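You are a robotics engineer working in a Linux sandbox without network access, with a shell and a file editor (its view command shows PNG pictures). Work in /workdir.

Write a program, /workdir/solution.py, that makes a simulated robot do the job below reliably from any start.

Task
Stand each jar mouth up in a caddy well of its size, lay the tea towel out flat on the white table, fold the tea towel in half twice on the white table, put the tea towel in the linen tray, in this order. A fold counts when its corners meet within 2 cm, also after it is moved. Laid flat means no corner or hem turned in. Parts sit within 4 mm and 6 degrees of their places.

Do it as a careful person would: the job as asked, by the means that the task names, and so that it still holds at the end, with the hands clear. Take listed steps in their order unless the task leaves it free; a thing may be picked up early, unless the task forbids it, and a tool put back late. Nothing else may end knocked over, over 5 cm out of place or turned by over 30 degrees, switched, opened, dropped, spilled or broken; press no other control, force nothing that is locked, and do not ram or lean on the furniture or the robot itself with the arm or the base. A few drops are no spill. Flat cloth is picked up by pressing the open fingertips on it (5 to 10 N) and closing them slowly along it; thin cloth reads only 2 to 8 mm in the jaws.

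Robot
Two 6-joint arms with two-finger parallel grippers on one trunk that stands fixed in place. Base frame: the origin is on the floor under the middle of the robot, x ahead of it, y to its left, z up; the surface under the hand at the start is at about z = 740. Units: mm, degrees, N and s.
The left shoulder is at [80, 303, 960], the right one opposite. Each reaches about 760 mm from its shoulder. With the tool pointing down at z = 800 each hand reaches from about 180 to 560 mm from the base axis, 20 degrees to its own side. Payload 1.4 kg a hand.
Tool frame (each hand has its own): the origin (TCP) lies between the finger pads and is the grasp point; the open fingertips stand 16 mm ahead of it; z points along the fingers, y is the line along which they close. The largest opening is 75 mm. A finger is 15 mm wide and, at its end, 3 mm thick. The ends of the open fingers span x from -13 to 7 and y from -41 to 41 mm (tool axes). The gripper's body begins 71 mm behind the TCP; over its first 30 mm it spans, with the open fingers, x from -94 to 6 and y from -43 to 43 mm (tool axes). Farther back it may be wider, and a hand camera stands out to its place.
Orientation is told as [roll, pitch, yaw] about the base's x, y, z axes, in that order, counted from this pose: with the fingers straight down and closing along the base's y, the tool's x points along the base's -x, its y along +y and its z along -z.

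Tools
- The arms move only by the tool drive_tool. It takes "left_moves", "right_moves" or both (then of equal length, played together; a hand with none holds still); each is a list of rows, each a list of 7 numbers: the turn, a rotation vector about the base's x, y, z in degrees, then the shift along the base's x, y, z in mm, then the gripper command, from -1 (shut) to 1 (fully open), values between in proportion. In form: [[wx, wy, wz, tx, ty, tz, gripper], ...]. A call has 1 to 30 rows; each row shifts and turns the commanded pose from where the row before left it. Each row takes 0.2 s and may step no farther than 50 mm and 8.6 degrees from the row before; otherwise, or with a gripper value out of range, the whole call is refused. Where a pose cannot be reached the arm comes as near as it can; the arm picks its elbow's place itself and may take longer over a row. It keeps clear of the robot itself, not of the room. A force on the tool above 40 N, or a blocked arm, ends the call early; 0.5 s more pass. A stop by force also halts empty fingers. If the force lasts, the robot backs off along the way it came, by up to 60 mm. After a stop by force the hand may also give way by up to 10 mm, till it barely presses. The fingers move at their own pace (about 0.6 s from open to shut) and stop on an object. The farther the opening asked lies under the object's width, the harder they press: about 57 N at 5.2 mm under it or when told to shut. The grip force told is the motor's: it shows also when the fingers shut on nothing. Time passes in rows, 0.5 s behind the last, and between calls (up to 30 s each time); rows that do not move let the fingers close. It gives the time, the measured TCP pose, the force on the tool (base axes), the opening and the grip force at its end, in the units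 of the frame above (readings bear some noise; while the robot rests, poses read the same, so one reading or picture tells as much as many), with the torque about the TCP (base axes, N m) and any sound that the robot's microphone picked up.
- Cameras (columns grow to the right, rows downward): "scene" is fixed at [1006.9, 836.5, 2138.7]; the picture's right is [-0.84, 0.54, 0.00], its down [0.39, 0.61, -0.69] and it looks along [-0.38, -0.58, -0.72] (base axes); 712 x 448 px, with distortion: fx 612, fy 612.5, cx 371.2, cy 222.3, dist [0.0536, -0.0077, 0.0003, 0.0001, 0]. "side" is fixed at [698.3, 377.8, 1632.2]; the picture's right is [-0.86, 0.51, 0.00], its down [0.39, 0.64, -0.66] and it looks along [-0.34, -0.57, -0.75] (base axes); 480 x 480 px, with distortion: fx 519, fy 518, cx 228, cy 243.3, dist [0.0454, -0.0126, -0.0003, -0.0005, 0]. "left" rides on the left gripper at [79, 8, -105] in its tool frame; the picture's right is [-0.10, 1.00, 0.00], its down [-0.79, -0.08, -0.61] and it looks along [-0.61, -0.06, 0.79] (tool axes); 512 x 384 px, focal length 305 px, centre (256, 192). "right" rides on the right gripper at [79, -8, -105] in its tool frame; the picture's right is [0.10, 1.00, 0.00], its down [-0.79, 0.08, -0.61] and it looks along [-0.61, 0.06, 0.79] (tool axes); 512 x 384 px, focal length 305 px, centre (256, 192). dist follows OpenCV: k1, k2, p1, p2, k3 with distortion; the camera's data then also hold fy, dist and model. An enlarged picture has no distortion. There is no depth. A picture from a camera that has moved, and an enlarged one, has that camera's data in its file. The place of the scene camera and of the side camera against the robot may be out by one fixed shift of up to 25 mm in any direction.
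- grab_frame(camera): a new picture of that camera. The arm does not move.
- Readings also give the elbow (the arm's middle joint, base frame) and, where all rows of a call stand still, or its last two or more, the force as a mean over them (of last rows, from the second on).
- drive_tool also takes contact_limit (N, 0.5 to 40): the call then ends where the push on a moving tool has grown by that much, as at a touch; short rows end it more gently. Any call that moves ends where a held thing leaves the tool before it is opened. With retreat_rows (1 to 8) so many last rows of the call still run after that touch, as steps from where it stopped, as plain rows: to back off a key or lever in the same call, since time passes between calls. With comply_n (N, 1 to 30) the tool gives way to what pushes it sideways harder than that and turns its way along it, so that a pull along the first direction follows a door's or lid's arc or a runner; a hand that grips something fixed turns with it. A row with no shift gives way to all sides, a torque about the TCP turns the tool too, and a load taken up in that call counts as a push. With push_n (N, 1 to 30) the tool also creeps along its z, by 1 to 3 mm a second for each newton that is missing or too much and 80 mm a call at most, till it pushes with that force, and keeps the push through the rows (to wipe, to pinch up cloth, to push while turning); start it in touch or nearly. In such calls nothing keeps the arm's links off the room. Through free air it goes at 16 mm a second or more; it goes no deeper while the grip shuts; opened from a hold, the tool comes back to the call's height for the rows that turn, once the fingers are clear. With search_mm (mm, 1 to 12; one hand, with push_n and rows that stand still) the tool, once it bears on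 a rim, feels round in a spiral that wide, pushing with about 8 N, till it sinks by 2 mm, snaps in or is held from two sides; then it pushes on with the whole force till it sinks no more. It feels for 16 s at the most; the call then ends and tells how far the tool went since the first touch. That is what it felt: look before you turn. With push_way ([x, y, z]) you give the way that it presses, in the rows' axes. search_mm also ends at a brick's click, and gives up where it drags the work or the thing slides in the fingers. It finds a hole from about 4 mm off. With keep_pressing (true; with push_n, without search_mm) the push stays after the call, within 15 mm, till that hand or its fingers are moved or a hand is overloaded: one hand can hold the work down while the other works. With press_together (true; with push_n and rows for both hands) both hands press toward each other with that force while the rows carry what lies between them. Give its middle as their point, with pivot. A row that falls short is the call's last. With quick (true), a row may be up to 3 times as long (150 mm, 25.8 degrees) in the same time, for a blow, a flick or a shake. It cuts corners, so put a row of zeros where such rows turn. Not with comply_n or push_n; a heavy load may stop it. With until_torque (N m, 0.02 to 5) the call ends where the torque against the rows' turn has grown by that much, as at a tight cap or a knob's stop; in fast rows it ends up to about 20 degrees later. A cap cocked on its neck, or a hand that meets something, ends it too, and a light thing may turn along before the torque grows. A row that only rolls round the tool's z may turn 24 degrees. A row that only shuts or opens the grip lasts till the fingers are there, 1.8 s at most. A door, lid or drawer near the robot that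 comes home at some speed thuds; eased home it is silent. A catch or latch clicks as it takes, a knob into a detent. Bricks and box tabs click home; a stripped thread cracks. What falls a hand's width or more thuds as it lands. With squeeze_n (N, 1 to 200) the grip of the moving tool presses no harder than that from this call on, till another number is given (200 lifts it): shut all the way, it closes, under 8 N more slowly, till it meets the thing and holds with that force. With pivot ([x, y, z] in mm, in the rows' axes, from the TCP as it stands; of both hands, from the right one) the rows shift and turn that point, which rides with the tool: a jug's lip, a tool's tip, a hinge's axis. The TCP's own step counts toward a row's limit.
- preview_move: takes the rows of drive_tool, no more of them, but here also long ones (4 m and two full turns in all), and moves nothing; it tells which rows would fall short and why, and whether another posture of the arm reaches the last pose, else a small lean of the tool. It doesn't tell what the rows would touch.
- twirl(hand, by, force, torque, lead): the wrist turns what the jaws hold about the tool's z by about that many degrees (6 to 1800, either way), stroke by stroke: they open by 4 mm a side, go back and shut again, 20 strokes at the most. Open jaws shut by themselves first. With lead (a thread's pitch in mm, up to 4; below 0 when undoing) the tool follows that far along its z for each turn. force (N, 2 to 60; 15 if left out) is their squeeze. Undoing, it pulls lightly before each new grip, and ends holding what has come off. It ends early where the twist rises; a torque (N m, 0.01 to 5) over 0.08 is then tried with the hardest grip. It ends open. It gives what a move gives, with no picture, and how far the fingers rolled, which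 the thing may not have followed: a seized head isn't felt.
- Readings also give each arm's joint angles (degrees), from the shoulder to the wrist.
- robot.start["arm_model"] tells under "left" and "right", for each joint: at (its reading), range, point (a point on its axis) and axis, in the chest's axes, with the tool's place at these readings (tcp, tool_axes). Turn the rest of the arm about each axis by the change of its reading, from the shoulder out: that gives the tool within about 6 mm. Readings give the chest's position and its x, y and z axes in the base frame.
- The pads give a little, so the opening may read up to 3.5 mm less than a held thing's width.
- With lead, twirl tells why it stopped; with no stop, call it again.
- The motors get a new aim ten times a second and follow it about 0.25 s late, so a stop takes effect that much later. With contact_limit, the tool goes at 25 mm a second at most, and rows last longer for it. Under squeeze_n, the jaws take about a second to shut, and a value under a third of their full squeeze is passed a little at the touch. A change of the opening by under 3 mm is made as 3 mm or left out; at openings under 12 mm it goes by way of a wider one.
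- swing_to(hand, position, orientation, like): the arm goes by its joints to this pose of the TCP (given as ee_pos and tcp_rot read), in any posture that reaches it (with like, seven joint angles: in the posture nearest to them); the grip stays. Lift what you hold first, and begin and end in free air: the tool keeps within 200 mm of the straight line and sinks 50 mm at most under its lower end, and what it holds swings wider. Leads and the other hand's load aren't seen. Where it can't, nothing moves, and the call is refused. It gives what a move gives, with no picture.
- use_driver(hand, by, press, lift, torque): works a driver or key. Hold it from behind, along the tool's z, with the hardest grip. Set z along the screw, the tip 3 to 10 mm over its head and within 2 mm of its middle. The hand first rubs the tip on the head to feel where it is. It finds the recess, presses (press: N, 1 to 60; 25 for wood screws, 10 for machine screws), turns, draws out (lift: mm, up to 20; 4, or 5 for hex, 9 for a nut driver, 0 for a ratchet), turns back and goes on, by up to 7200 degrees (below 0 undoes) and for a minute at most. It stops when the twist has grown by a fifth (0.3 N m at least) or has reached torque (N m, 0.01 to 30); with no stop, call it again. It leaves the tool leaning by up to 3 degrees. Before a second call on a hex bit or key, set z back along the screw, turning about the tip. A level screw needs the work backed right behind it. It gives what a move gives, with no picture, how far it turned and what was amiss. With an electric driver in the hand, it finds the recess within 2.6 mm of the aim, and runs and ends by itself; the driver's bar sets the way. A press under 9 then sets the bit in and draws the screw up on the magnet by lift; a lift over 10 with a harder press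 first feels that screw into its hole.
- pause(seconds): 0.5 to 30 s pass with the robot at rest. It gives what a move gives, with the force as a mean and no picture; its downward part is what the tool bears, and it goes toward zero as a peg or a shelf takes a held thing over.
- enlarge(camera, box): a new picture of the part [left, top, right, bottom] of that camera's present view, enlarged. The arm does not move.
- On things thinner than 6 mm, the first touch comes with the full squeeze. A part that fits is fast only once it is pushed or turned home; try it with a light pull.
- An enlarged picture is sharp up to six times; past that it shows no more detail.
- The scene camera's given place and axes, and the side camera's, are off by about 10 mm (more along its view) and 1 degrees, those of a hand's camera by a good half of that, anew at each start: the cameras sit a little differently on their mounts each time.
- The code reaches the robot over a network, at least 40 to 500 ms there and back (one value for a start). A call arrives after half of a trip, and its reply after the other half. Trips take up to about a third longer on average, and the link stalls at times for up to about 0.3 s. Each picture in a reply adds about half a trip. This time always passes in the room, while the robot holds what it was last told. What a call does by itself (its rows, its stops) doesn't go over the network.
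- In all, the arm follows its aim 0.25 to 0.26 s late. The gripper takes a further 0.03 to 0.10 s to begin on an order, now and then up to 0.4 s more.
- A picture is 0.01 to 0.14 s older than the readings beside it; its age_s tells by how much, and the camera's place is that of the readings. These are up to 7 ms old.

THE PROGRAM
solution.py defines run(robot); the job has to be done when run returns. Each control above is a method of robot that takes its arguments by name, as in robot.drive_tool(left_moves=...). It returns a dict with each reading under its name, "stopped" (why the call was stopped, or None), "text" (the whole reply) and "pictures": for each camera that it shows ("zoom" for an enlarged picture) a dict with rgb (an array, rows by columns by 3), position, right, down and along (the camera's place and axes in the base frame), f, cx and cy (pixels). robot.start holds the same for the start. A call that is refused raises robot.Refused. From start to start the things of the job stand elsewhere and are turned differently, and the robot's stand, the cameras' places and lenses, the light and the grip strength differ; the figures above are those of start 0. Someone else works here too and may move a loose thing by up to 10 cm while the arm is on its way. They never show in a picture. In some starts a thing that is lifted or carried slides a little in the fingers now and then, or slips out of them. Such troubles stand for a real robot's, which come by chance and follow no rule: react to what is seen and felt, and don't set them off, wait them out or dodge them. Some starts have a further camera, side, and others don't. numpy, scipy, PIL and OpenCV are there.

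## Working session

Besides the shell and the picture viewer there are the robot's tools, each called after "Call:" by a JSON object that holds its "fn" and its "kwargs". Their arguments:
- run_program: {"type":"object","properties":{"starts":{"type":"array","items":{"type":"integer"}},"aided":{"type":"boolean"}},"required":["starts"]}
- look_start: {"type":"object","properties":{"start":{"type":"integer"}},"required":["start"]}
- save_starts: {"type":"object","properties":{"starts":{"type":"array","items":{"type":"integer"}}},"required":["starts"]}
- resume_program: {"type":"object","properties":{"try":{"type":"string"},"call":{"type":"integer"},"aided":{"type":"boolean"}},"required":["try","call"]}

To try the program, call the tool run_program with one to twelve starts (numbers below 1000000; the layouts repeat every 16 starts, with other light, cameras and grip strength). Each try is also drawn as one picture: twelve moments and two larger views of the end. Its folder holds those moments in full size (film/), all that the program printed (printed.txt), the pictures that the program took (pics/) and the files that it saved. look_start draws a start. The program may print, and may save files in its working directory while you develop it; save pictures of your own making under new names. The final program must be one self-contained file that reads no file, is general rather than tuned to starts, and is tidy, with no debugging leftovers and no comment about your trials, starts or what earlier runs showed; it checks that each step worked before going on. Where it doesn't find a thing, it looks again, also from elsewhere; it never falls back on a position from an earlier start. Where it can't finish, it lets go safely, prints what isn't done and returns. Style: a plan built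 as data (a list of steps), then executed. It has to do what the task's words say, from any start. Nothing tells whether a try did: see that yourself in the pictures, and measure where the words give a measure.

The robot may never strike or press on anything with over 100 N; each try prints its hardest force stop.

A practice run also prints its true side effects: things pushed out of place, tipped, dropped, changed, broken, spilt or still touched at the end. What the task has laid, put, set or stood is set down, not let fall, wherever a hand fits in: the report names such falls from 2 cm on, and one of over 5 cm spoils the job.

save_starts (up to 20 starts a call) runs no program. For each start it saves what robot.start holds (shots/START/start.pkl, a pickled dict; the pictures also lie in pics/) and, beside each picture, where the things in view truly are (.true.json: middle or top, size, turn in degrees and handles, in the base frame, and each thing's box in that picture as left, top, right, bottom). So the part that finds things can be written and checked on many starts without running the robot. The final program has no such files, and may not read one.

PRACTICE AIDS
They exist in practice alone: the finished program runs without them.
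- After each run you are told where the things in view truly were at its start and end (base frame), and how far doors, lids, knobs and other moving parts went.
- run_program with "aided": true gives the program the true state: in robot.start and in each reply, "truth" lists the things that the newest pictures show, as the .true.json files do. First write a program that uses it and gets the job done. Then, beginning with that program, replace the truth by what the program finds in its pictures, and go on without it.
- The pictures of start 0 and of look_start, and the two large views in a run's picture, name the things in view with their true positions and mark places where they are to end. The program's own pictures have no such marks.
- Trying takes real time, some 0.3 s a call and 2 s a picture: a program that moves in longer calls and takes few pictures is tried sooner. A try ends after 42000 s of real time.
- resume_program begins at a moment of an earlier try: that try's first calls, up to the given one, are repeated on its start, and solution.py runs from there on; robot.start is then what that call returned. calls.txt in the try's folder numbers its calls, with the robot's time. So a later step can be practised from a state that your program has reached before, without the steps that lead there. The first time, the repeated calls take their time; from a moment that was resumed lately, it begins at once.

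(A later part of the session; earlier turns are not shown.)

```bash
cd /workdir && ls src && wc -l src/* && cat src/74_towel_steps.py
```

```text
00_head.py
10_arm.py
20_rig.py
30_view.py
35_calib.py
40_find.py
42_jars_see.py
43_close.py
45_room.py
50_station.py
55_survey.py
60_jar_plan.py
62_jar_move.py
70_towel_see.py
72_towel_haul.py
74_towel_steps.py
80_plan.py
   111 src/00_head.py
   196 src/10_arm.py
   144 src/20_rig.py
   144 src/30_view.py
   250 src/35_calib.py
   147 src/40_find.py
   145 src/42_jars_see.py
    99 src/43_close.py
    85 src/45_room.py
   160 src/50_station.py
   178 src/55_survey.py
   119 src/60_jar_plan.py
   252 src/62_jar_move.py
   353 src/70_towel_see.py
   412 src/72_towel_haul.py
   487 src/74_towel_steps.py
    41 src/80_plan.py
  3323 total
# -------------------------------------------------------------- spreading, folding and putting away

GRIP_INWARD, SLIDE_LAG = 13.0, 7 * DEG
CREASE_ROLL, DRAG_COSTS = 14.0, ({70: 0, 30: 4, -10: 10}, {-70: 0})
TRUE_CORNER, ALIGNED = 7.0, 11.0
HOOK_ABOVE = np.array([25, 21, 18, 16, 15, 15, 14, 10, 7, 5, 5])
HOOK_AHEAD = np.array([13, 13, 10, 8, 8, 8, 8, 10, 14, 18, 18])
HOOK_TILT = np.array([0, 2, 16, 26, 26, 26, 26, 26, 20, 14, 12]) * DEG
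HOOK_ROLL = np.array([0, 0, 18, 45, 65, 65, 65, 67, 73, 82, 85]) * DEG


def reach_cost(room, arm, points):
    """Roughly how awkward it is for a hand to work at some points."""
    radius = norm((points - arm.base)[..., :2])
    free = [room.free_space(at_height(points, z)) - needed for z, needed in ((TABLE_Z + 50, 25), (TRUNK_BOTTOM + 25, 35))]
    return 3 * np.exp(-np.min([*free, (625 - radius) / 3, (radius - 190) / 2], axis=0).clip(min=-200) / 15)


def working_cost(room, arms, points):
    """Roughly how awkward it is for one or two hands to work at their points at the same time."""
    cost = sum(reach_cost(room, arm, spots) for arm, spots in zip(arms, points))
    if len(arms) == 2:
        forearms = ([(spots + share * (arm.base - spots))[..., :2] for share in (0, 0.22, 0.45)]
                    for arm, spots in zip(arms, points))
        cost += 3 * np.exp((140 - np.min([norm(a - b) for a, b in itertools.product(*forearms)], axis=0)) / 35)
        line, middle = points[0] - points[1], (points[0] + points[1]) / 2
        best_line = np.pi / 2 - 0.7 * bearing(middle)
        cost += (wrap(bearing(line) - best_line, np.pi) * 600 / (norm(line) + 1)) ** 2
    return cost


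def hook_cost(arm, point, inward):
    """How awkward it is for a hand to lie on its side at a point, with its fingers pointing `inward`."""
    spoke = (point - arm.base)[..., :2]
    beyond = np.minimum(abs(norm(spoke) - 455) - 160, 200)
    return (wrap(arm.side * (bearing(spoke) - bearing(inward)) - 66 * DEG) / (12 * DEG)) ** 2 + 4 * np.exp(beyond / 25)


def far_cost(arm, point, line, reach):
    """How awkward it is to pinch along a line beyond `reach`, where the hand has to lean, which it can only across that line."""
    spoke = at_height(point - arm.base, 0.0)
    return 3 * np.exp(np.minimum(norm(spoke) - reach - 100 * norm(np.cross(unit(spoke), unit(line))), 200) / 25)


def crowding_cost(gaps):
    """How awkward it is for the towel to lie with such gaps between its outline and all else."""
    return 3 * np.exp((12.0 - gaps.min(axis=-1).astype(float)) / 15)


def best_places(room, outline, facing, cost_of, count=5):
    """Poses (cost, middle, axes) for a shape on the table: clear of all else, and little turned.

    The outline is given in the shape's own axes, which now have the heading `facing`. `cost_of`
    is handed a function that places such points in all poses, and gives the further cost of each.
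    """
    middles, axes = table_points(room.table, 20), turn_about(2, np.arange(0, 360, 10) * DEG)
    middles = middles[room.open_table(middles) > 70]

    def placed(points):
        return middles[:, None, None] + at_height(points, 0.0) @ np.swapaxes(axes, 1, 2)

    grid = Grid(room.table.middle, 800, 5)
    gaps = sample(np.float32(room.open_table(at_height(grid.points, TABLE_Z))), grid.to_cells(placed(outline)), -300)
    costs = crowding_cost(gaps) + 1.5 * wrap(bearing(axes[..., 0]) - facing) ** 2 + cost_of(placed)
    for _ in range(count if len(middles) else 0):
        spot, turn = np.unravel_index(costs.argmin(), costs.shape)
        yield costs[spot, turn], middles[spot], axes[turn]
        costs[np.outer(norm(middles - middles[spot]) < 50, axes[:, :, 0] @ axes[turn, :, 0] > 0.9)] = np.inf


def laying_track(start, end, way, hang, kind):
    """Lifts cloth that hangs this far clear of the table, halts there, then trails it down taut along `way`."""
    heights = [hang + 20, hang - 6, *kind.drop + (hang - kind.drop) * np.array([0.78, 0.45, 0.04, 0])]
    descent = end - np.outer([1, 0.94, 0.6, 0.32, 0.1, 0], (hang + kind.drag) * way) + np.outer(heights, UP)
    rise = np.array([[0, 0], [0.02, 0.12], [0.22, 0.45], [0.58, 0.8], [1, 1]])
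    return np.vstack([start + (descent[0] - start) * rise[:, [0, 0, 1]], descent])


def round_shoulder(arm, track):
    """The track with its rise bent round an arm's shoulder, and the angle by which the arm swivels."""
    ends, track = at_height(track[[0, TOP]] - arm.base, 0.0), track.copy()
    swivels, radii = (np.interp([0.28, 0.62], (0, 1), values) for values in (bearing(ends), norm(ends)))
    track[2:TOP] = at_height(arm.base + heading(swivels) * np.maximum(radii, 390)[:, None], track[2:TOP, 2] + 30)
    return track, np.diff(bearing(ends))[0]


def laying_pulls(arms, kind, grips, outwards, along, track, way, span=None):
    """The pulls that take a held line along a track and turn it across `way`, and a cost for crossed arms."""
    track, swivel = round_shoulder(arms[0], track) if len(arms) == 1 else (track, 0.0)
    places, turn = (grips - grips.mean(axis=0)) @ along, swivel + wrap(bearing(left_of(way)) - bearing(along) - swivel)
    parted = places * span / np.ptp(places) if span else places
    turns, is_past_top = np.interp(np.arange(len(track)), [1, TOP], [0, turn]), np.arange(len(track)) > TOP
    line = heading(bearing(along) + turns)
    pulls = [Pull(arm, kind, track + line * np.where(is_past_top, late, early)[:, None], bearing(outward) + turns,
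                  (12 if span else 28) * way + 6 * np.sign(late) * line[-1] + 11 * UP)
             for arm, outward, early, late in zip(arms, outwards, places, parted)]
    return pulls, np.exp(5 * (line @ unit(arms[0].base - arms[-1].base)).max())


def lays(station, grips, outwards, along, size, kind, span=None, hook=None):
    """Ways to pinch the towel at some points, lift it and lay it on the table with the held line leading.

    The cloth comes to lie left of that line, which runs `along`, and is expected to have this size,
    along the line and across it. With a `span`, two hands pull it taut and part by that much at most.
    `hook` is the number of the hand that lies on its side, if one does.
    """
    room, front, options = station.room, size[1] / 2, []
    hang = np.hypot(size[1], size[0] / 2 * (len(grips) == 1)) - (18 if kind is MIDDLE_PINCH else GRIP_INWARD)
    ahead, behind = max(0.3 * kind.drag, 0), max(0.7 * kind.drag, -60)
    outline = rectangle_outline((front + (ahead + behind) / 2, size[0] / 2), 0, 40, None, 0).points + [(ahead - behind) / 2, 0, 0]

    def cost_of(arms, placed):
        sides = np.linspace(-0.5, 0.5, len(arms)) * (span or np.ptp(grips @ along))
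        stops = [placed([(x, y) for x in (front, -front, front - hang - kind.drag)]) for y in sides]
        cost, ends = working_cost(room, arms, stops).sum(axis=-1), placed([(front - 15, 0), (15 - front, 0)])
        if hook is not None:
            cost += hook_cost(arms[hook], stops[hook], stops[1 - hook] - stops[hook]).mean(axis=-1)
        elif kind is not MIDDLE_PINCH and (size[0] > size[1] or len(arms) == 1):
            cost += 2 * working_cost(room, station.arms, [ends, ends[..., ::-1, :]]).min(axis=-1)
        return cost

    for arms in itertools.permutations(station.arms, len(grips)):
        if hook is not None and arms[hook].side * (grips[hook] - grips[1 - hook])[1] < 0:
            continue
        for placing, middle, axes in best_places(room, outline, bearing(along) - np.pi / 2, partial(cost_of, arms)):
            way = axes[:, 0]
            track = laying_track(grips.mean(axis=0), middle + (front - 18) * way, way, hang, kind)
            pulls, crossing = laying_pulls(arms, kind, grips, outwards, along, track, way, span)
            options.append(Option(working_cost(room, arms, grips) + placing + crossing, pulls))
    return options


def corner_grip(towel, end, along, inward, depth):
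    """Where to pinch the corner from which a hem runs `along`."""
    x, y = np.array([along, inward]) @ (towel.points - end).T
    across = y[(abs(x - depth) < 8) & (y > -25)].min(initial=25) + GRIP_INWARD
    return end + across * inward + along * (x[(abs(y - across) < 6) & (x > -25)].min(initial=25) + depth)


def spreads_by_ends(station, grips, outwards, length, kind):
    """Ways to hang the towel from the ends of a hem of about this length, and to lay it down."""
    size = (TOWEL_LENGTH, TOWEL_WIDTH) if length > TOWEL_WIDTH + 15 else (TOWEL_WIDTH, TOWEL_LENGTH)
    return lays(station, grips, outwards, unit(grips[1] - grips[0]), size, kind, size[0] - 2 * kind.depth + 25)


def hem_spreads(station, towel, hem, drag):
    """Ways to open the towel by the top layer at the ends of a straight stretch of its outline."""
    along, kind = unit(hem.end - hem.start), replace(TOP_LAYER_PINCH, drag=drag)
    grips = np.array([corner_grip(towel, point, way * along, left_of(along), kind.depth) for point, way in ((hem.start, 1), (hem.end, -1))])
    return spreads_by_ends(station, grips, (-along, along), norm(hem.end - hem.start), kind)


def corner_spreads(station, first, second, drag):
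    """Ways to open the towel by two true corners, if a hem runs from the first to the second with the cloth on its left."""
    line, kind, hems = second.corner - first.corner, replace(CORNER_PINCH, drag=drag), np.array([first.hems, second.hems[::-1]])
    if not (220 < norm(line) < 1.05 * TOWEL_LENGTH and (hems[:, 0] @ unit(line) * [1, -1] > 0.85).all()):
        return []
    grips = at_height([first.corner, second.corner] + np.array([kind.depth, GRIP_INWARD]) @ hems, TABLE_Z)
    options = spreads_by_ends(station, grips, -hems[:, 0], norm(line), kind)
    for option in options:
        for pull, corner in zip(option.pulls, (first, second)):
            pull.mark = replace(corner, half=48)
    return options


def tip_spreads(station, towel, tips):
    """Ways to stretch the towel between two of its tips or, by one tip, to bring it within reach of both hands."""
    kind, outwards = replace(TOP_LAYER_PINCH, strictness=0.5), np.array([towel.outward(tip, 70) for tip in tips])
    grips = tips - kind.depth * outwards
    if len(tips) == 1:
        return lays(station, grips, outwards, left_of(outwards[0]), (TOWEL_WIDTH / 2, TOWEL_LENGTH), kind)
    return [option for order in ([0, 1], [1, 0]) for option in lays(
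        station, grips[order], outwards[order], unit(grips[order[1]] - grips[order[0]]),
        (TOWEL_LENGTH + 50, TOWEL_WIDTH), kind, TOWEL_LENGTH + 45)]


def spreads(station, towel, corners, held):
    """Lists of ways to open the towel, the most promising first; they shun the points at which it was last held."""
    def is_new(*points):
        return any(norm(held - point).min(initial=1e3) > 75 for point in points)

    ways = [(12 * (not is_new(first.corner, second.corner)), partial(corner_spreads, station, first, second))
            for first, second in itertools.permutations(corners, 2)]
    ways += [(10 + hem.flaw / 8, partial(hem_spreads, station, towel, hem)) for hem in towel.hems()
             if hem.alignment > 0.28 and 220 < norm(hem.end - hem.start) < 1.05 * TOWEL_LENGTH and is_new(hem.start, hem.end)]
    for drags in DRAG_COSTS:
        yield [replace(option, cost=option.cost + cost + drags[drag]) for cost, way in ways for drag in drags for option in way(drag)]
    pairs = sorted(itertools.combinations(towel.tips(), 2), key=lambda pair: -norm(pair[0] - pair[1]))
    for tips in [pair for pair in pairs if is_new(*pair)][:3] + [[tip] for tip in towel.tips()]:
        yield tip_spreads(station, towel, np.array(tips))


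def middle_lines(corners):
    """The shorter middle line of an oblong, either way round: its ends, its direction and the size of the half."""
    sides = side_lengths(corners)
    for side in np.argsort(sides)[:2]:
        first, second, third, fourth = np.roll(corners, -side, axis=0)
        ends = np.array([first + fourth, second + third]) / 2
        yield ends, unit(ends[1] - ends[0]), (sides[side], sides[side - 1] / 2)


def halvings(station, oblong):
    """Ways to halve the flat towel: lifted by its middle line and pulled taut, it hangs and lies down folded."""
    options = []
    for ends, along, size in middle_lines(oblong.corners):
        inwards, across = np.array([along, -along]), left_of(along)
        for option in lays(station, ends + 18 * inwards, [across] * 2, along, size, MIDDLE_PINCH, size[0] - 14):
            for pull, end, inward in zip(option.pulls, ends, inwards):
                pull.mark = Patch(at_height(end - 5 * CHECK * across, CLOTH_Z), np.array([across, inward]), oblong.pale, (5 * CHECK, 26))
            options.append(option)
    return options


def hook_pull(pull, pinch):
    """A pull made over for a hook. The crease forms ahead of it, and the other hand has cloth gathered in its jaws."""
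    line = unit(at_height(pull.track - pinch.track, 0.0))
    ahead = left_of(line) * np.sign(left_of(line[-1]) @ pull.sweep)
    track = pull.track + np.outer(HOOK_ABOVE, UP) + HOOK_AHEAD[:, None] * ahead
    track[:2, 2] = TABLE_Z + np.array([27, 35])
    sense = np.sign(left_of(line[-1]) @ ahead[-1])
    return Pull(pull.arm, HOOK, track, np.unwrap(bearing(line)), 45 * line[-1] + 14 * UP, tilt=HOOK_TILT, roll=-sense * HOOK_ROLL)


def hooking_pulls(hook, helper):
    """The pulls that bring a hook to the start of its own, from the corner that its mark counts from."""
    corner, (along, inward) = at_height(hook.mark.corner, TABLE_Z), hook.mark.hems
    axes, entry = np.array([along, inward, UP]), (corner - hook.track[0]) @ along + 70
    plough = [*[(entry, -80, 30)] * 2, (entry, -72, 3), (entry, 10, 3), (0.6 * entry, 6, 2), (0, 0, 0), (0, 0, 0)]
    peel = [(15, 52, 0), (15, 48, 12), *[(23, 30, 55)] * 3, (21, 30, 45), (17, 36, DOUBLE_CORNER_PINCH.drop)]
    outward = np.full(len(peel), bearing(-inward))
    return [Pull(hook.arm, HOOK, hook.track[0] + plough @ axes, outward, 0 * UP, flips=hook.flips),
            Pull(helper, DOUBLE_CORNER_PINCH, corner + peel @ axes, outward, 12 * UP - 10 * along, replace(hook.mark, spot=(26, 26)))]


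def doublings(station, oblong):
    """Ways to fold the halved towel again by its middle line, laying it away from the robot with the hook's camera behind."""
    ends, along, size = max(middle_lines(oblong.corners), key=lambda line: -left_of(line[1])[0])
    order, near, options, hooking = np.argsort(ends @ oblong.creases[0]), left_of(along), [], None
    edge, inward = ends[order[0]], unit(ends[order[1]] - ends[order[0]])
    mark = Patch(at_height(edge + 4 * CHECK * near, CLOTH_Z + 3), np.array([-near, inward]), oblong.pale, (4 * CHECK, 26))
    grips = ends + np.outer(np.array([28, 42])[order] * [1, -1], along) + CREASE_ROLL * near
    for drag, penalty in ((CREASE_PINCH.drag, 0), (70, 8)):
        for option in lays(station, grips, [near] * 2, along, size, replace(CREASE_PINCH, drag=drag), size[0] - 48, order[0]):
            pinch = replace(option.pulls[order[1]], mark=replace(mark, spot=(4 * CHECK, 140)))
            hook = replace(hook_pull(option.pulls[order[0]], pinch), mark=mark, flips=(np.pi * (near @ left_of(inward) < 0),))
            hooking = hooking or Hooking(station, *hooking_pulls(hook, pinch.arm))
            if hooking.cost > 1e3:
                return []
            options.append(Option(option.cost + penalty, [hook, pinch, hooking], Doubling))
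    return options


def nudges(station, ledge, layers):
    """Ways to draw the uppermost of some layers out over a ledge."""
    top, pin = ledge.top, min(ledge.width - 5, 26)
    spot = top.corner + [NUDGE.opening / 2 + 1.5 - pin, ledge.place] @ top.hems - layers * LAYER / 2 * UP
    pull = partial(Pull, kind=replace(NUDGE, cant=1.5 * DEG * layers), track=np.array([spot] * 2), sweep=10 * UP,
                   outward=np.full(2, bearing(-top.hems[0])), mark=replace(top, spot=(45, 45), half=42))
    return [Option(reach_cost(station.room, arm, spot), [pull(arm)], Nudge) for arm in station.arms]


def towings(station, oblong):
    """Ways to tow the folded towel over a long side of the tray and into it, by the middle of its second crease."""
    tray, front = station.room.tray, oblong.creases[-1]
    edge = at_height(oblong.middle + oblong.half[0] * front, station.room.floor(oblong.middle))
    way = tray.axes[:, 1] * np.sign(tray.axes[:, 1] @ (tray.middle - oblong.middle + 100 * front))
    start, end = edge - 35 * front, at_height(tray.middle, TRAY_FLOOR) + (oblong.half[0] - 12) * way
    curve = CubicHermiteSpline([0, 1], [start, end], norm(end - start) * np.array([front, way]))
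    shares = [0, 0, 0.07, 0.15, 0.3, 0.47, 0.64, 0.79, 0.91, 1]
    track = curve(shares) + np.outer([19, 19, 24, 38, 47, 47, 46, 40, 30, SCOOP.drop], UP)
    track[0] += 40 * front
    headings, tilts = np.unwrap(bearing(curve(shares, 1))), np.array([0, 0, 0, 0, -3, -8, -14, -20, -26, -30]) * DEG
    return [Option(reach_cost(station.room, arm, track).max(), [Pull(arm, SCOOP, track, headings, 8 * way + 14 * UP, tilt=tilts)], Towing)
            for arm in station.arms if np.ptp(headings) < 50 * DEG]


def halving_cost(station, placed):
    """How awkward it is to halve the flat towel."""
    spots = [placed([(x, 0)]) for x in (TOWEL_WIDTH / 2 - 20, 20 - TOWEL_WIDTH / 2)]
    return 2 * np.min([working_cost(station.room, arms, spots).sum(axis=-1) for arms in itertools.permutations(station.arms)], axis=0)


def towing_cost(station, placed):
    """How crooked the way into the tray is for the folded towel."""
    tray, middle, edge = station.room.tray, placed([(0, 0)])[..., 0, :], placed([(TOWEL_WIDTH / 4, 0)])[..., 0, :]
    onward = bearing(tray.middle - edge)
    return 25 * (wrap(onward - bearing(edge - middle)) ** 2 + wrap(onward - bearing(tray.axes[:, 1]), np.pi) ** 2)


def doubling_cost(offset, station, placed):
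    """How awkward it is to fold the halved towel, whose upper layer lies off by `offset` along its own y.

    The fold shifts that layer towards the robot at the far corner, so it had best lie off the other way.
    """
    costs = []
    for hook, helper in itertools.permutations(station.arms):
        spots = [(-70, 0), (55, 0), (55, 100), (-45, 140), (-110, 70), (-200, 80), (-200, -40), (-290, 80), (-290, -40)]
        edge, crease, beside, corner, entry, *hand = np.moveaxis(placed(spots * np.array([1, -hook.side])), -2, 0)
        inward, room_for_hand = crease - edge, station.room.free_space(at_height(hand, TABLE_Z + 75)).min(axis=0)
        costs.append(sum(hook_cost(hook, point, inward) / 2 for point in (edge, entry))
                     + far_cost(helper, crease, beside - crease, 545) + far_cost(helper, corner, inward, 510)
                     + sum(reach_cost(station.room, helper, point) for point in (crease, corner)) + 3 * np.exp((30 - room_for_hand) / 20))
    return np.min(costs, axis=0) + 1.2 * (abs(offset) + np.diff(placed([(0, offset), (0, 0)]), axis=-2)[..., 0, 0])


def resting_pulls(station, oblong, middles, turns):
    """Pulls that move the towel along with some middles and turns.

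    One hand does it for four layers, which turn less than it does. A single layer is kept taut by its diagonal.
    """
    facing, half = bearing(oblong.axes[:, 0]), oblong.half - 25
    if len(oblong.creases) == 2:
        yield from ([Pull(arm, WIDE_TOUCH, middles, facing + np.pi / 2 + 1.15 * turns, 10 * UP)] for arm in station.arms)
        return
    for angle in np.arange(0, 360, 15) * DEG if len(oblong.creases) else bearing(square([-1, 1]) * half).ravel():
        radius, headings = (half / (abs(heading(angle)[:2]) + 1e-6)).min(), facing + angle + turns
        spokes = heading(headings) * (radius + 5 * np.sign(np.arange(len(turns))))[:, None]
        yield [Pull(arm, RESTING_TOUCH, track, (headings + headings.mean() + np.pi) / 2, 10 * UP)
               for arm, track in zip(station.arms, [middles + spokes, middles - spokes])]


def better_places(station, oblong, ways, cost_of, gain):
    """Up to two poses (cost, middle, axes) in which the towel lies better for one of the `ways`, by `gain` at least."""
    def haul_cost(moved):
        haul = best_haul(station, sorted(ways(station, moved))[:8], enough=2)
        return haul.cost / 2 if haul else np.inf

    def placed(points):
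        return oblong.middle + at_height(points, 0.0) @ oblong.axes.T

    outline, places, present = rectangle_outline(oblong.half, 0, 40, None, 0).points, [], haul_cost(oblong)
    limit = cost_of(station, placed) + min(crowding_cost(station.room.open_table(placed(outline))), 10) + present - gain
    for cost, *pose in best_places(station.room, outline, bearing(oblong.axes[:, 0]), partial(cost_of, station), 30):
        if cost + min(present, 10) > limit or len(places) == 2:
            break
        cost += haul_cost(oblong.moved(*pose))
        places += [(cost, *pose)] * int(cost < limit)
    return places


def slides(station, oblong, places, part):
    """Ways to slide and turn the towel to one of some places, or a part of the way there."""
    room, options, shares = station.room, [], np.linspace(0, 1, 6)
    middle, facing, outline = oblong.middle, bearing(oblong.axes[:, 0]), rectangle_outline(oblong.half, 0, 40, None, 0).points
    for placing, goal, goal_axes in places:
        turn = np.clip(part * wrap(bearing(goal_axes[:, 0]) - facing), -95 * DEG, 95 * DEG)
        turns, middles = shares * (turn + np.clip(turn, -SLIDE_LAG, SLIDE_LAG)), middle + np.outer(part * shares, goal - middle)
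        swept = middles[:, None] + outline @ np.swapaxes(turn_about(2, facing + turns), 1, 2)
        placing += 3 * np.exp(-room.open_table(swept).min() / 10)
        for pulls in resting_pulls(station, oblong, middles, turns):
            arms, tracks = [pull.arm for pull in pulls], [pull.track for pull in pulls]
            crossing = np.exp(-5 * unit(tracks[0] - tracks[-1])[:, 1].min())
            options.append(Option(placing + crossing + working_cost(room, arms, tracks).max(), pulls, Slide))
    return sorted(options)[:40]


@dataclass
class Shape:
    """The creases of an oblong, its least and greatest short and long sides, and how ragged it may be."""
    creases: int
    least: tuple
    most: tuple
    raggedness: float

    def fits(self, towel, slack=0):
        return ((towel.sides + slack > self.least) & (towel.sides - slack < self.most)).all() and towel.raggedness - slack < self.raggedness


FLAT = Shape(0, (296, 374), (325, 404), 17)
HALVED = Shape(1, (175, 295), (205, 328), 20)
QUARTERED = Shape(2, (125, 165), (177, 215), 24)


class TowelWork:
    """The steps with the towel. After each haul it is looked at anew; its `ways` are kept as an Oblong wants them."""

    def __init__(self, station):
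        self.station, self.held, self.ways, self.allowed_flaw = station, np.zeros((0, 3)), np.zeros((1, 3)), TRUE_CORNER

    @cached_property
    def towel(self):
        return see_towel(self.station, self.station.room.towel)

    @property
    def oblong(self):
        return Oblong(self.towel.corners, self.ways)

    def true_corners(self):
        """The corners of the cloth that lie flat on the table, if it is open enough for them to be single layers."""
        found = single_corners(self.station, self.towel) if self.towel.area > 0.62 * TOWEL_AREA else []
        return [corner for corner, flaw in found if flaw < self.allowed_flaw]

    def lies_flat(self):
        if not FLAT.fits(self.towel) or len(self.true_corners()) < 4:
            return False
        self.ways = unit(sum(corner.pale for corner in self.true_corners()))[None]
        return True

    def is_folded(self, shape, slack=0):
        return len(self.ways) == shape.creases + 1 and shape.fits(self.towel, slack)

    def haul(self, choices):
        """Carries out the best haul from the first list of ways that has a feasible one; returns it if it goes through."""
        station, towel = self.station, self.towel
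        haul = next(filter(None, (best_haul(station, options) for options in choices)), None)
        del self.towel
        if not haul:
            raise Trouble("the tea towel is out of reach")
        self.held, station.room.towel = np.zeros((0, 3)), table_points(station.room.table)[:, :2]
        try:
            haul.run(towel)
        except Trouble:
            station.let_go()
            return None
        tracks = [pull.track[min(TOP + 2, len(pull.track) - 2):] for pull in haul.pulls.values()]
        self.held, self.ways = at_height([track[-1] for track in tracks], TABLE_Z), self.ways @ turn_about(2, -haul.turn)
        laid = surroundings(np.linspace(tracks[0], tracks[-1], 6), 70)[:, :2]
        station.room.towel = towel.footprint if isinstance(haul, Nudge) else laid
        return haul

    def haul_in_place(self, ways, cost_of, patience):
        """Carries out one of the `ways`, or else a slide, if the towel lies awkwardly for them."""
        station, oblong = self.station, self.oblong
        self.ways, slide = oblong.ways, partial(slides, station, oblong, better_places(station, oblong, ways, cost_of, 3.0 * 1.8 ** patience))
        return self.haul(choice() for choice in (partial(slide, 1), partial(slide, 0.5), partial(ways, station, oblong)))

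    def fold(self, ways, cost_of, patience):
        haul = self.haul_in_place(ways, cost_of, patience)
        if haul and not isinstance(haul, Slide):
            self.ways = np.vstack([self.ways, haul.lay])

    def align(self, shape):
        """Nudges the top layer of the folded towel till it covers those under it, as long as that helps.

        Returns the ledges that are left at the loose corners.
        """
        station, totals = self.station, []
        while self.is_folded(shape, slack=18):
            corners = self.oblong.loose_corners(station.room.floor(self.oblong.middle))
            ledges = [ledge for corner in corners for ledge in see_corner(station, corner).ledges()]
            widest = max(ledges, key=lambda ledge: ledge.width)
            totals.append(sum(ledge.width for ledge in ledges))
            options = nudges(station, widest, 2 ** shape.creases)
            if widest.width > ALIGNED and totals[-1] < min(totals[:-2], default=np.inf) - 3 and best_haul(station, options):
                self.haul([options])
            elif self.is_folded(shape) and widest.width < 21:
                return ledges
            else:
                break
        raise Trouble("the corners of the folded tea towel do not meet")

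    def spread(self):
        for _ in range(10):
            if self.lies_flat():
                return
            corners, self.allowed_flaw = self.true_corners(), self.allowed_flaw + FLAT.fits(self.towel)
            self.haul(spreads(self.station, self.towel, corners, self.held))
        if not self.lies_flat():
            raise Trouble("the tea towel does not come to lie flat")

    def halve(self):
        for attempt in range(5):
            if self.lies_flat():
                self.fold(halvings, halving_cost, attempt)
        if not self.is_folded(HALVED, slack=18):
            raise Trouble("the first fold does not come out")

    def quarter(self):
        for attempt in range(6):
            if len(self.ways) == 2:
                offset = sum(ledge.width * ledge.top.hems[0] for ledge in self.align(HALVED)) @ self.oblong.axes[:, 1]
                self.fold(doublings, partial(doubling_cost, np.clip(offset, -12, 12)), attempt)
        self.align(QUARTERED)

    def stow(self):
        station, room = self.station, self.station.room
        for attempt in range(9):
            locate_tray(station, station.overlook(station.arms, room.tray.middle + square_steps(240, 60)))
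            if not self.is_folded(QUARTERED, slack=18):
                raise Trouble("the folds have come apart")
            if room.tray.outside(self.towel.outline).max() < 0:
                self.align(QUARTERED)
                return
            self.haul_in_place(towings, towing_cost, attempt)
        raise Trouble("the tea towel does not lie within the tray")
```

```bash
cd /workdir && cat src/70_towel_see.py
```

```text
# -------------------------------------------------------------------------------- seeing the towel

TOWEL_LENGTH, TOWEL_WIDTH, CLOTH_Z = 388.0, 310.0, TABLE_Z + 2
TOWEL_AREA = TOWEL_LENGTH * TOWEL_WIDTH
OUTLINE_STEP = 4.0
CHECK, STRIPE, LAYER = 39.3, 8.6, 2.0


def blue_cells(grid, view, shown, z=CLOTH_Z):
    """Those of the cells shown that are clearly bluer than the white table, with the stripes between them."""
    shade = np.log(grid.map(view, blur(view.rgb, 0.8), z) + 12)
    tint = shade[..., 2] - shade[..., 0]
    tint -= np.clip(np.percentile(np.append(tint[shown], 0), 25), -0.25, 0.08)
    level = np.clip(0.45 * np.median(np.append(tint[shown & (tint > 0.2)], 1)), 0.14, 0.22)
    blue = cv2.morphologyEx(np.uint8(shown & (tint > level)), cv2.MORPH_OPEN, disc(1))
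    return cv2.morphologyEx(blue, cv2.MORPH_CLOSE, disc(7))


def shaded_cells(grid, eye, box, top):
    """The cells of the table that a box covers or hides from an eye."""
    corners = at_height(box.corners, top)
    shadow = eye + (corners - eye) * (eye[2] - TABLE_Z) / max(eye[2] - top, 20)
    hull = cv2.convexHull(grid.to_cells(np.vstack([corners, shadow])).astype(np.int32))
    return cv2.fillConvexPoly(np.zeros(grid.points.shape[:2], np.uint8), hull, 1) > 0


def thread_directions(colours):
    """The direction of the towel's check in each cell, as a complex number of four times its angle."""
    down, right = np.gradient(blur(np.log(colours[..., 0] + 20), 1.0))
    slope = right + 1j * down
    return slope ** 4 / (abs(slope) ** 3 + 1e-9)


def cloth_and_bare(room, grid, view):
    """The cells in which a view shows the towel, and those in which it shows that the towel is not."""
    shown = grid.shown(view, CLOTH_Z) & ~shaded_cells(grid, view.position, room.caddy, SAFE_HEIGHT)
    blue = blue_cells(grid, view, shown & (room.table.outside(grid.points) < -5))
    return blue, cv2.erode(np.uint8(shown), disc(3)) & (1 - blue)


def cloth_points(room, view, middle):
    """Where a close view shows cloth round a point: what is blue, and what lies within the sharp edges near that."""
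    grid, z = Grid(middle, 65, 0.5), middle[2]
    shown, colours = grid.shown(view, z) & (room.table.outside(grid.points) < -3), grid.map(view, np.float32(view.rgb), z)
    blue, shade = blue_cells(grid, view, shown, z), np.log(colours + 12)
    if not blue.any():
        raise Trouble("a corner of the tea towel is not in sight")
    plain = (cv2.erode(np.uint8(shown), disc(8)) > 0) & (abs(room.tray.outside(grid.points)) > 9)
    sharpness = np.hypot(*np.gradient(blur(shade, 1) - blur(shade, 3), axis=(0, 1))).max(axis=-1)
    edges = plain & (sharpness > max(5 * np.percentile(sharpness[shown], 25), 0.004))
    edged = cv2.morphologyEx(edges & cv2.dilate(blue, disc(30)) | blue, cv2.MORPH_CLOSE, disc(10))
    lit = colours[..., 2] > 0.75 * np.median(colours[blue > 0, 2])
    cloth = cv2.morphologyEx(cv2.erode(edged, disc(3)) & lit | blue, cv2.MORPH_OPEN, disc(3))
    labels = cv2.connectedComponents(cv2.dilate(cloth, disc(2)))[1]
    return at_height(grid.points[(labels == np.bincount(labels[blue > 0]).argmax()) & (cloth > 0)], z)


def kept_apart(points, distance):
    """Those of some points that keep a distance from all that are taken before them."""
    taken = []
    for point in points:
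        if all(norm(point - other) > distance for other in taken):
            taken.append(point)
    return taken


def side_lengths(corners):
    return norm(np.roll(corners, -1, axis=0) - corners)


def evenly_spaced(ring):
    ring = np.vstack([ring, ring[0]])
    way = np.concatenate([[0], np.cumsum(norm(np.diff(ring, axis=0)))])
    return resample(ring, way, np.arange(0, way[-1] + 1e-6, OUTLINE_STEP))


def with_pale_border(outline, views):
    """The outline of the blue, widened as far as the stripes that cross it go on."""
    def smooth(values, length):
        return gaussian_filter1d(values, length / OUTLINE_STEP, axis=0, mode="wrap")

    outline, offsets = smooth(outline, 3), np.arange(-5.0, 14)
    normals = left_of(unit(np.roll(outline, 3, axis=0) - np.roll(outline, -3, axis=0)))
    points = at_height(outline[:, None] + offsets[:, None] * normals[:, None], CLOTH_Z)
    echo = np.zeros(points.shape[:2])
    for view in views:
        red = sample(np.where(view.unhidden(), np.log(view.rgb[..., 0] + np.float32(20)), np.nan), view.project(points))
        stripes = red - smooth(red, 10)
        echo += np.where(np.isfinite(stripes).all(axis=1, keepdims=True), stripes * stripes[:, :1], 0)
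    echo = smooth(echo, 14)
    border = np.minimum.accumulate(echo > 0.3 * echo[:, :1], axis=1).sum(axis=1) + offsets[0] - 1
    return evenly_spaced(outline + median_filter(np.maximum(border, 0), 21, mode="wrap")[:, None] * normals)


@dataclass
class Hem:
    """A straight stretch of the outline; `flaw` tells by how much it is unlike a whole side of the towel."""
    start: np.ndarray
    end: np.ndarray
    alignment: float
    flaw: float


@dataclass
class Patch:
    """The uppermost cloth within `half` of a spot, which counts from a corner along its two hems.

    The check ends in a pale stripe at those hems that face the way `pale`, and in blue at the others.
    """
    corner: np.ndarray
    hems: np.ndarray
    pale: np.ndarray
    spot: tuple = (26, 26)
    half: int = 48

    def own(self, points):
        return (points - self.corner) @ np.linalg.pinv(self.hems)

    def shifted(self, own):
        return replace(self, corner=self.corner + own @ self.hems)

    def check(self, own):
        """How blue the cloth is at places that count from the corner."""
        is_stripe = -own * np.sign(self.hems @ self.pale) % CHECK < STRIPE
        return blur(np.where(is_stripe, 0.3, 1).prod(axis=-1) * (own > 0).all(axis=-1), 1.2)

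    def tint(self, view):
        """How blue a view shows the patch, and where it shows it."""
        pixels = view.project(self.corner + (square(np.arange(-self.half, self.half + 1)) + self.spot) @ self.hems)
        shade = np.log(sample(blur(view.rgb, 0.6), pixels, 0) + 12)
        return shade[..., 2] - shade[..., 0], sample(view.unhidden(), pixels, 0) > 0.9

    def locate(self, view, reach=15):
        """How well a view shows the check near there (1 at best), and by how much it lies off."""
        check = self.check(square(np.arange(-self.half - reach, self.half + reach + 1)) + self.spot)
        tint, shown = self.tint(view)
        if (shown * check[reach:-reach, reach:-reach]).sum() < 500:
            return 0.0, np.zeros(3)
        match = np.nan_to_num(cv2.matchTemplate(check, tint, cv2.TM_CCOEFF_NORMED, mask=np.float32(shown)), posinf=0)
        return match.max(), (reach - np.array(np.unravel_index(match.argmax(), match.shape))[::-1]) @ self.hems

    def fitted(self, view, reach):
        """The patch turned, sheared and shifted onto the check that a view shows, and how well it then matches."""
        tint, shown = self.tint(view)
        down, right = np.gradient(blur(tint, 1.2))
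        slopes = ((right + 1j * down) ** 2)[cv2.erode(np.uint8(shown), disc(4)) > 0]
        turns = np.array([np.angle(family[abs(np.angle(family)) < 55 * DEG].sum()) / 2 for family in (-slopes, slopes)])
        hems = heading(turns + [0, np.pi / 2])[:, :2] @ self.hems
        turned = replace(self, corner=self.corner + self.spot @ (self.hems - hems), hems=hems)
        match, shift = turned.locate(view, reach)
        return replace(turned, corner=turned.corner + shift), match


@dataclass
class Ledge:
    """Cloth that sticks out by `width` from under the second hem of the top layer, at `place` along that hem."""
    top: Patch
    width: float
    place: float


class Corner:
    """A corner of the towel's outline, seen from close by."""

    def __init__(self, room, view, patch):
        self.view, self.points = view, cloth_points(room, view, patch.corner + 15 * patch.hems.sum(axis=0))
        own = patch.own(self.points)
        tips = own[(own @ heading(np.arange(25, 66, 10) * DEG)[:, :2].T).argmin(axis=0)]
        self.patch = replace(patch.shifted(tips.min(axis=0)), spot=(28, 28), half=26)

    def single_layer(self):
        """The corner of the cloth that lies here, and by how much the outline is unlike that of one lying flat."""
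        fits = [replace(self.patch, pale=signs @ self.patch.hems).fitted(self.view, 8) for signs in square([-1, 1]).reshape(4, 2)]
        flaws = []
        for patch, match in fits:
            own = patch.own(self.points)
            flaws.append(max(norm(own).min(), -2 - own[own.max(axis=1) < 45].min(initial=0), 50 * (0.85 - match)))
        return fits[np.argmin(flaws)][0], min(flaws)

    def top_layer(self):
        """The corner of the uppermost layer."""
        inner, _ = replace(self.patch.shifted(np.array([14, 14])), spot=(44, 44)).fitted(self.view, 20)
        starts = [replace(inner.shifted(step), spot=self.patch.spot) for step in CHECK * square([-1, 0, 1]).reshape(9, 2)]
        fits = [start.fitted(self.view, 6) for start in starts if abs(self.patch.own(start.corner) - 20).max() < 28]
        return max(fits, key=lambda fit: fit[1] - 0.004 * self.patch.own(fit[0].corner).sum())[0]

    def ledges(self):
        """The widest ledge near the corner beside each hem of the uppermost layer."""
        top, places = self.top_layer(), np.arange(0, 52, 4)
        for patch in (top, replace(top, hems=top.hems[::-1])):
            inward, along = patch.own(self.points).T
            widths = minimum_filter1d([-inward[abs(along - place) < 2].min(initial=0) for place in places], 5)[3:-2]
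            best = (widths - 0.15 * places[3:-2]).argmax()
            yield Ledge(patch, widths[best], places[3 + best])


class Oblong:
    """The flat or folded towel, with its `ways`: that to the corner of its two pale hems and that to each crease.

    Its own x runs along its shorter sides, towards the last crease. The ways need only be roughly right.
    """

    def __init__(self, corners, ways):
        sides = np.roll(corners, -1, axis=0) - corners
        front = max((sides - np.roll(sides, 2, axis=0)) / 2, key=lambda side: unit(side) @ ways[-1] - norm(side) / 60)
        self.corners, self.middle, self.axes = corners, corners.mean(axis=0), turn_about(2, bearing(front))
        self.half = abs((corners - self.middle) @ self.axes).mean(axis=0)[:2]
        self.ways = ways @ turn_about(2, (len(ways) > 1) * (bearing(ways[-1]) - bearing(front)))
        self.pale, self.creases = self.ways[0], self.ways[1:]

    def moved(self, middle, axes):
        turn = self.axes @ axes.T
        return Oblong(middle + (self.corners - self.middle) @ turn, self.ways @ turn)

    def loose_corners(self, floor):
        """Patches at the corners at which no crease ends."""
        return [Patch(at_height(corner, floor + LAYER * 2 ** len(self.creases)),
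                      (self.axes * np.sign((self.middle - corner) @ self.axes)).T[:2], self.pale)
                for corner in self.corners if (self.creases @ (corner - self.middle) < 0).all()]


class Towel:
    """The towel's outline on the table, anticlockwise: where some view shows it and none shows bare table."""

    def __init__(self, room, views):
        self.room, self.views, self.grid = room, views, Grid(room.table.middle, 560, 2)
        grid = self.grid
        cloth, bare = np.max([cloth_and_bare(room, grid, view) for view in views], axis=0)
        blue = cv2.morphologyEx(cv2.morphologyEx(cloth & (1 - bare), cv2.MORPH_OPEN, disc(1)), cv2.MORPH_CLOSE, disc(7))
        contours, _ = cv2.findContours(blue, cv2.RETR_EXTERNAL, cv2.CHAIN_APPROX_NONE)
        contour = max(contours, key=cv2.contourArea, default=np.zeros((1, 1, 2), np.int32))[::-1, 0]
        self.share_seen = cv2.dilate(bare, disc(5))[contour[:, 1], contour[:, 0]].mean()
        self.outline = with_pale_border(evenly_spaced(at_height(grid.to_room(contour), TABLE_Z)), views)
        self.area = cv2.contourArea(np.float32(self.outline[:, :2]))
        self.mask = cv2.fillPoly(0 * blue, [np.rint(grid.to_cells(self.outline)).astype(np.int32)], 1)
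        self.points = at_height(grid.points[self.mask > 0], TABLE_Z)
        self.middle, self.footprint = self.points.mean(axis=0), grid.points[::7, ::7][self.mask[::7, ::7] > 0]

    def has_moved(self, view):
        """Whether a fixed camera shows bare table where it last showed cloth, or the other way round."""
        earlier = [old for old in self.views if old.camera is view.camera]
        if not earlier:
            return False
        (cloth, bare), (was_cloth, was_bare) = (cloth_and_bare(self.room, self.grid, each) for each in (view, earlier[-1]))
        changed = cloth & cv2.erode(was_bare, disc(3)) | bare & cv2.erode(was_cloth, disc(3))
        return (cv2.morphologyEx(changed, cv2.MORPH_OPEN, disc(1)) & cv2.dilate(self.mask, disc(40))).sum() > 300

    @property
    def sides(self):
        """The lengths of the sides, in two pairs of a short and a long one."""
        return np.sort(side_lengths(self.corners).reshape(2, 2))

    @property
    def raggedness(self):
        """How far the outline strays from the four-sided figure that fits it."""
        sides = np.linspace(self.corners, np.roll(self.corners, -1, axis=0), 80).reshape(-1, 1, 3)
        distances = norm(sides - self.outline)
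        return max(distances.min(axis=0).max(), distances.min(axis=1).max())

    def outward(self, point, reach):
        """The way out of the cloth that lies within reach of a point of the outline."""
        return unit(point - self.points[norm(self.points - point) < reach].mean(axis=0))

    def tips(self):
        """The points of the outline that stand out most, the farthest first."""
        return kept_apart(self.outline[np.argsort(-norm(self.outline - self.middle))], 110)

    def sharp_points(self):
        """The points of the outline round which there is about as little cloth as at a corner."""
        shares = sample(cv2.filter2D(np.float32(self.mask), -1, disc(18) / disc(18).sum()), self.grid.to_cells(self.outline), 1)
        return kept_apart(self.outline[np.argsort(shares)[:(shares < 0.37).sum()]], 70)

    def hems(self):
        """The straight stretches of the outline, with how well each runs along the check."""
        count, spans = len(self.outline), np.arange(int(1.4 * TOWEL_LENGTH / OUTLINE_STEP))
        ahead = self.outline[(np.arange(count)[:, None] + spans) % count] - self.outline[:, None]
        bulge = np.tril(abs(left_of(unit(ahead)) @ np.swapaxes(ahead, 1, 2))).max(axis=2)
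        merit = (norm(ahead) - 3 * bulge) * (bulge < 3 + 0.04 * norm(ahead))
        threads, hems = self.grid.merge(self.views, CLOTH_Z, thread_directions)[self.mask > 0], []
        while merit.max() > 110:
            first, span = np.unravel_index(merit.argmax(), merit.shape)
            start, along, length = self.outline[first], unit(ahead[first, span]), norm(ahead[first, span])
            offset = (np.arange(count)[:, None] - first) % count
            merit[(offset < span - 3) | (offset + spans > count + 3)] = 0
            x, y = (self.points - start) @ along, (self.points - start) @ left_of(along)
            band = threads[(x > 0) & (x < length) & (y > bulge[first, span] + 5) & (y < 70)]
            alignment = (band.sum() * np.exp(-4j * bearing(along))).real / (abs(band).sum() + 1e-9)
            overhang = np.ptp(np.append(x[y < 60], [0, length])) - length
            shortfall = min(abs(length + 8 - side) for side in (TOWEL_WIDTH, TOWEL_LENGTH))
            hems.append(Hem(start, start + length * along, alignment, overhang + shortfall))
        return hems

    @cached_property
    def corners(self):
        """The corners, anticlockwise, of the four-sided figure that fits the outline."""
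        corners = at_height(cv2.boxPoints(cv2.minAreaRect(np.float32(self.outline[:, :2]))), TABLE_Z)
        for _ in range(3):
            normals = left_of(unit(np.roll(corners, -1, axis=0) - corners))
            nearest = abs(self.outline @ normals.T - (corners * normals).sum(axis=1)).argmin(axis=1)
            if np.bincount(nearest, minlength=4).min() < 5:
                break
            lines = np.array([cv2.fitLine(np.float32(self.outline[nearest == side, :2]), cv2.DIST_HUBER, 0, 0.01, 0.01)
                              for side in range(4)])[..., 0]
            lines = np.cross(at_height(lines[:, 2:], 1.0), at_height(lines, 0.0))
            crossings = np.cross(np.roll(lines, 1, axis=0), lines)
            if abs(crossings[:, 2]).min() < 0.7:
                break
            corners = at_height(crossings / crossings[:, 2:], TABLE_Z)
        return corners


def see_towel(station, near=None):
    """Looks for the towel around some points, and all over the table if it is not wholly there."""
    room, views = station.room, []
    for attempt in range(4):
        points = table_points(room.table, 45)
        if near is not None:
            points = points[norm(points[:, None, :2] - near[:, :2]).min(axis=1) < 70]
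        views += station.overlook(station.arms, points)
        if attempt == 1:
            station.park(showing=points)
        if attempt < 2:
            views += station.watch(surroundings(points, 40))
        towel = Towel(room, views)
        near = towel.footprint if towel.area > 0.1 * TOWEL_AREA else None
        if near is not None and towel.share_seen > 0.98 - 0.15 * attempt:
            room.towel = near
            return towel
    raise Trouble("the tea towel is not in sight")


def see_corner(station, patch):
    """Looks at a corner of the towel with the nearer hand's camera."""
    middle = patch.corner + 25 * patch.hems.sum(axis=0)
    for arm in sorted(station.arms, key=lambda arm: norm(middle - arm.base)):
        station.park(station.rig.other(arm))
        for view in station.overlook([arm], surroundings(middle, 45), enlarged=True):
            if patch.tint(view)[1].mean() > 0.9:
                return Corner(station.room, view, patch)
    raise Trouble("a corner of the tea towel is not in sight")


@lru_cache(maxsize=1)
def single_corners(station, towel):
    """The sharp points of the outline taken for corners of the cloth, each with its flaw."""
    found = []
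    for point in sorted(towel.sharp_points(), key=lambda point: point[1]):
        hems = -heading(bearing(towel.outward(point, 50)) + np.array([-45, 45]) * DEG)
        with suppress(Trouble):
            found.append(see_corner(station, Patch(at_height(point, CLOTH_Z), hems, hems.sum(axis=0))).single_layer())
    return found
```

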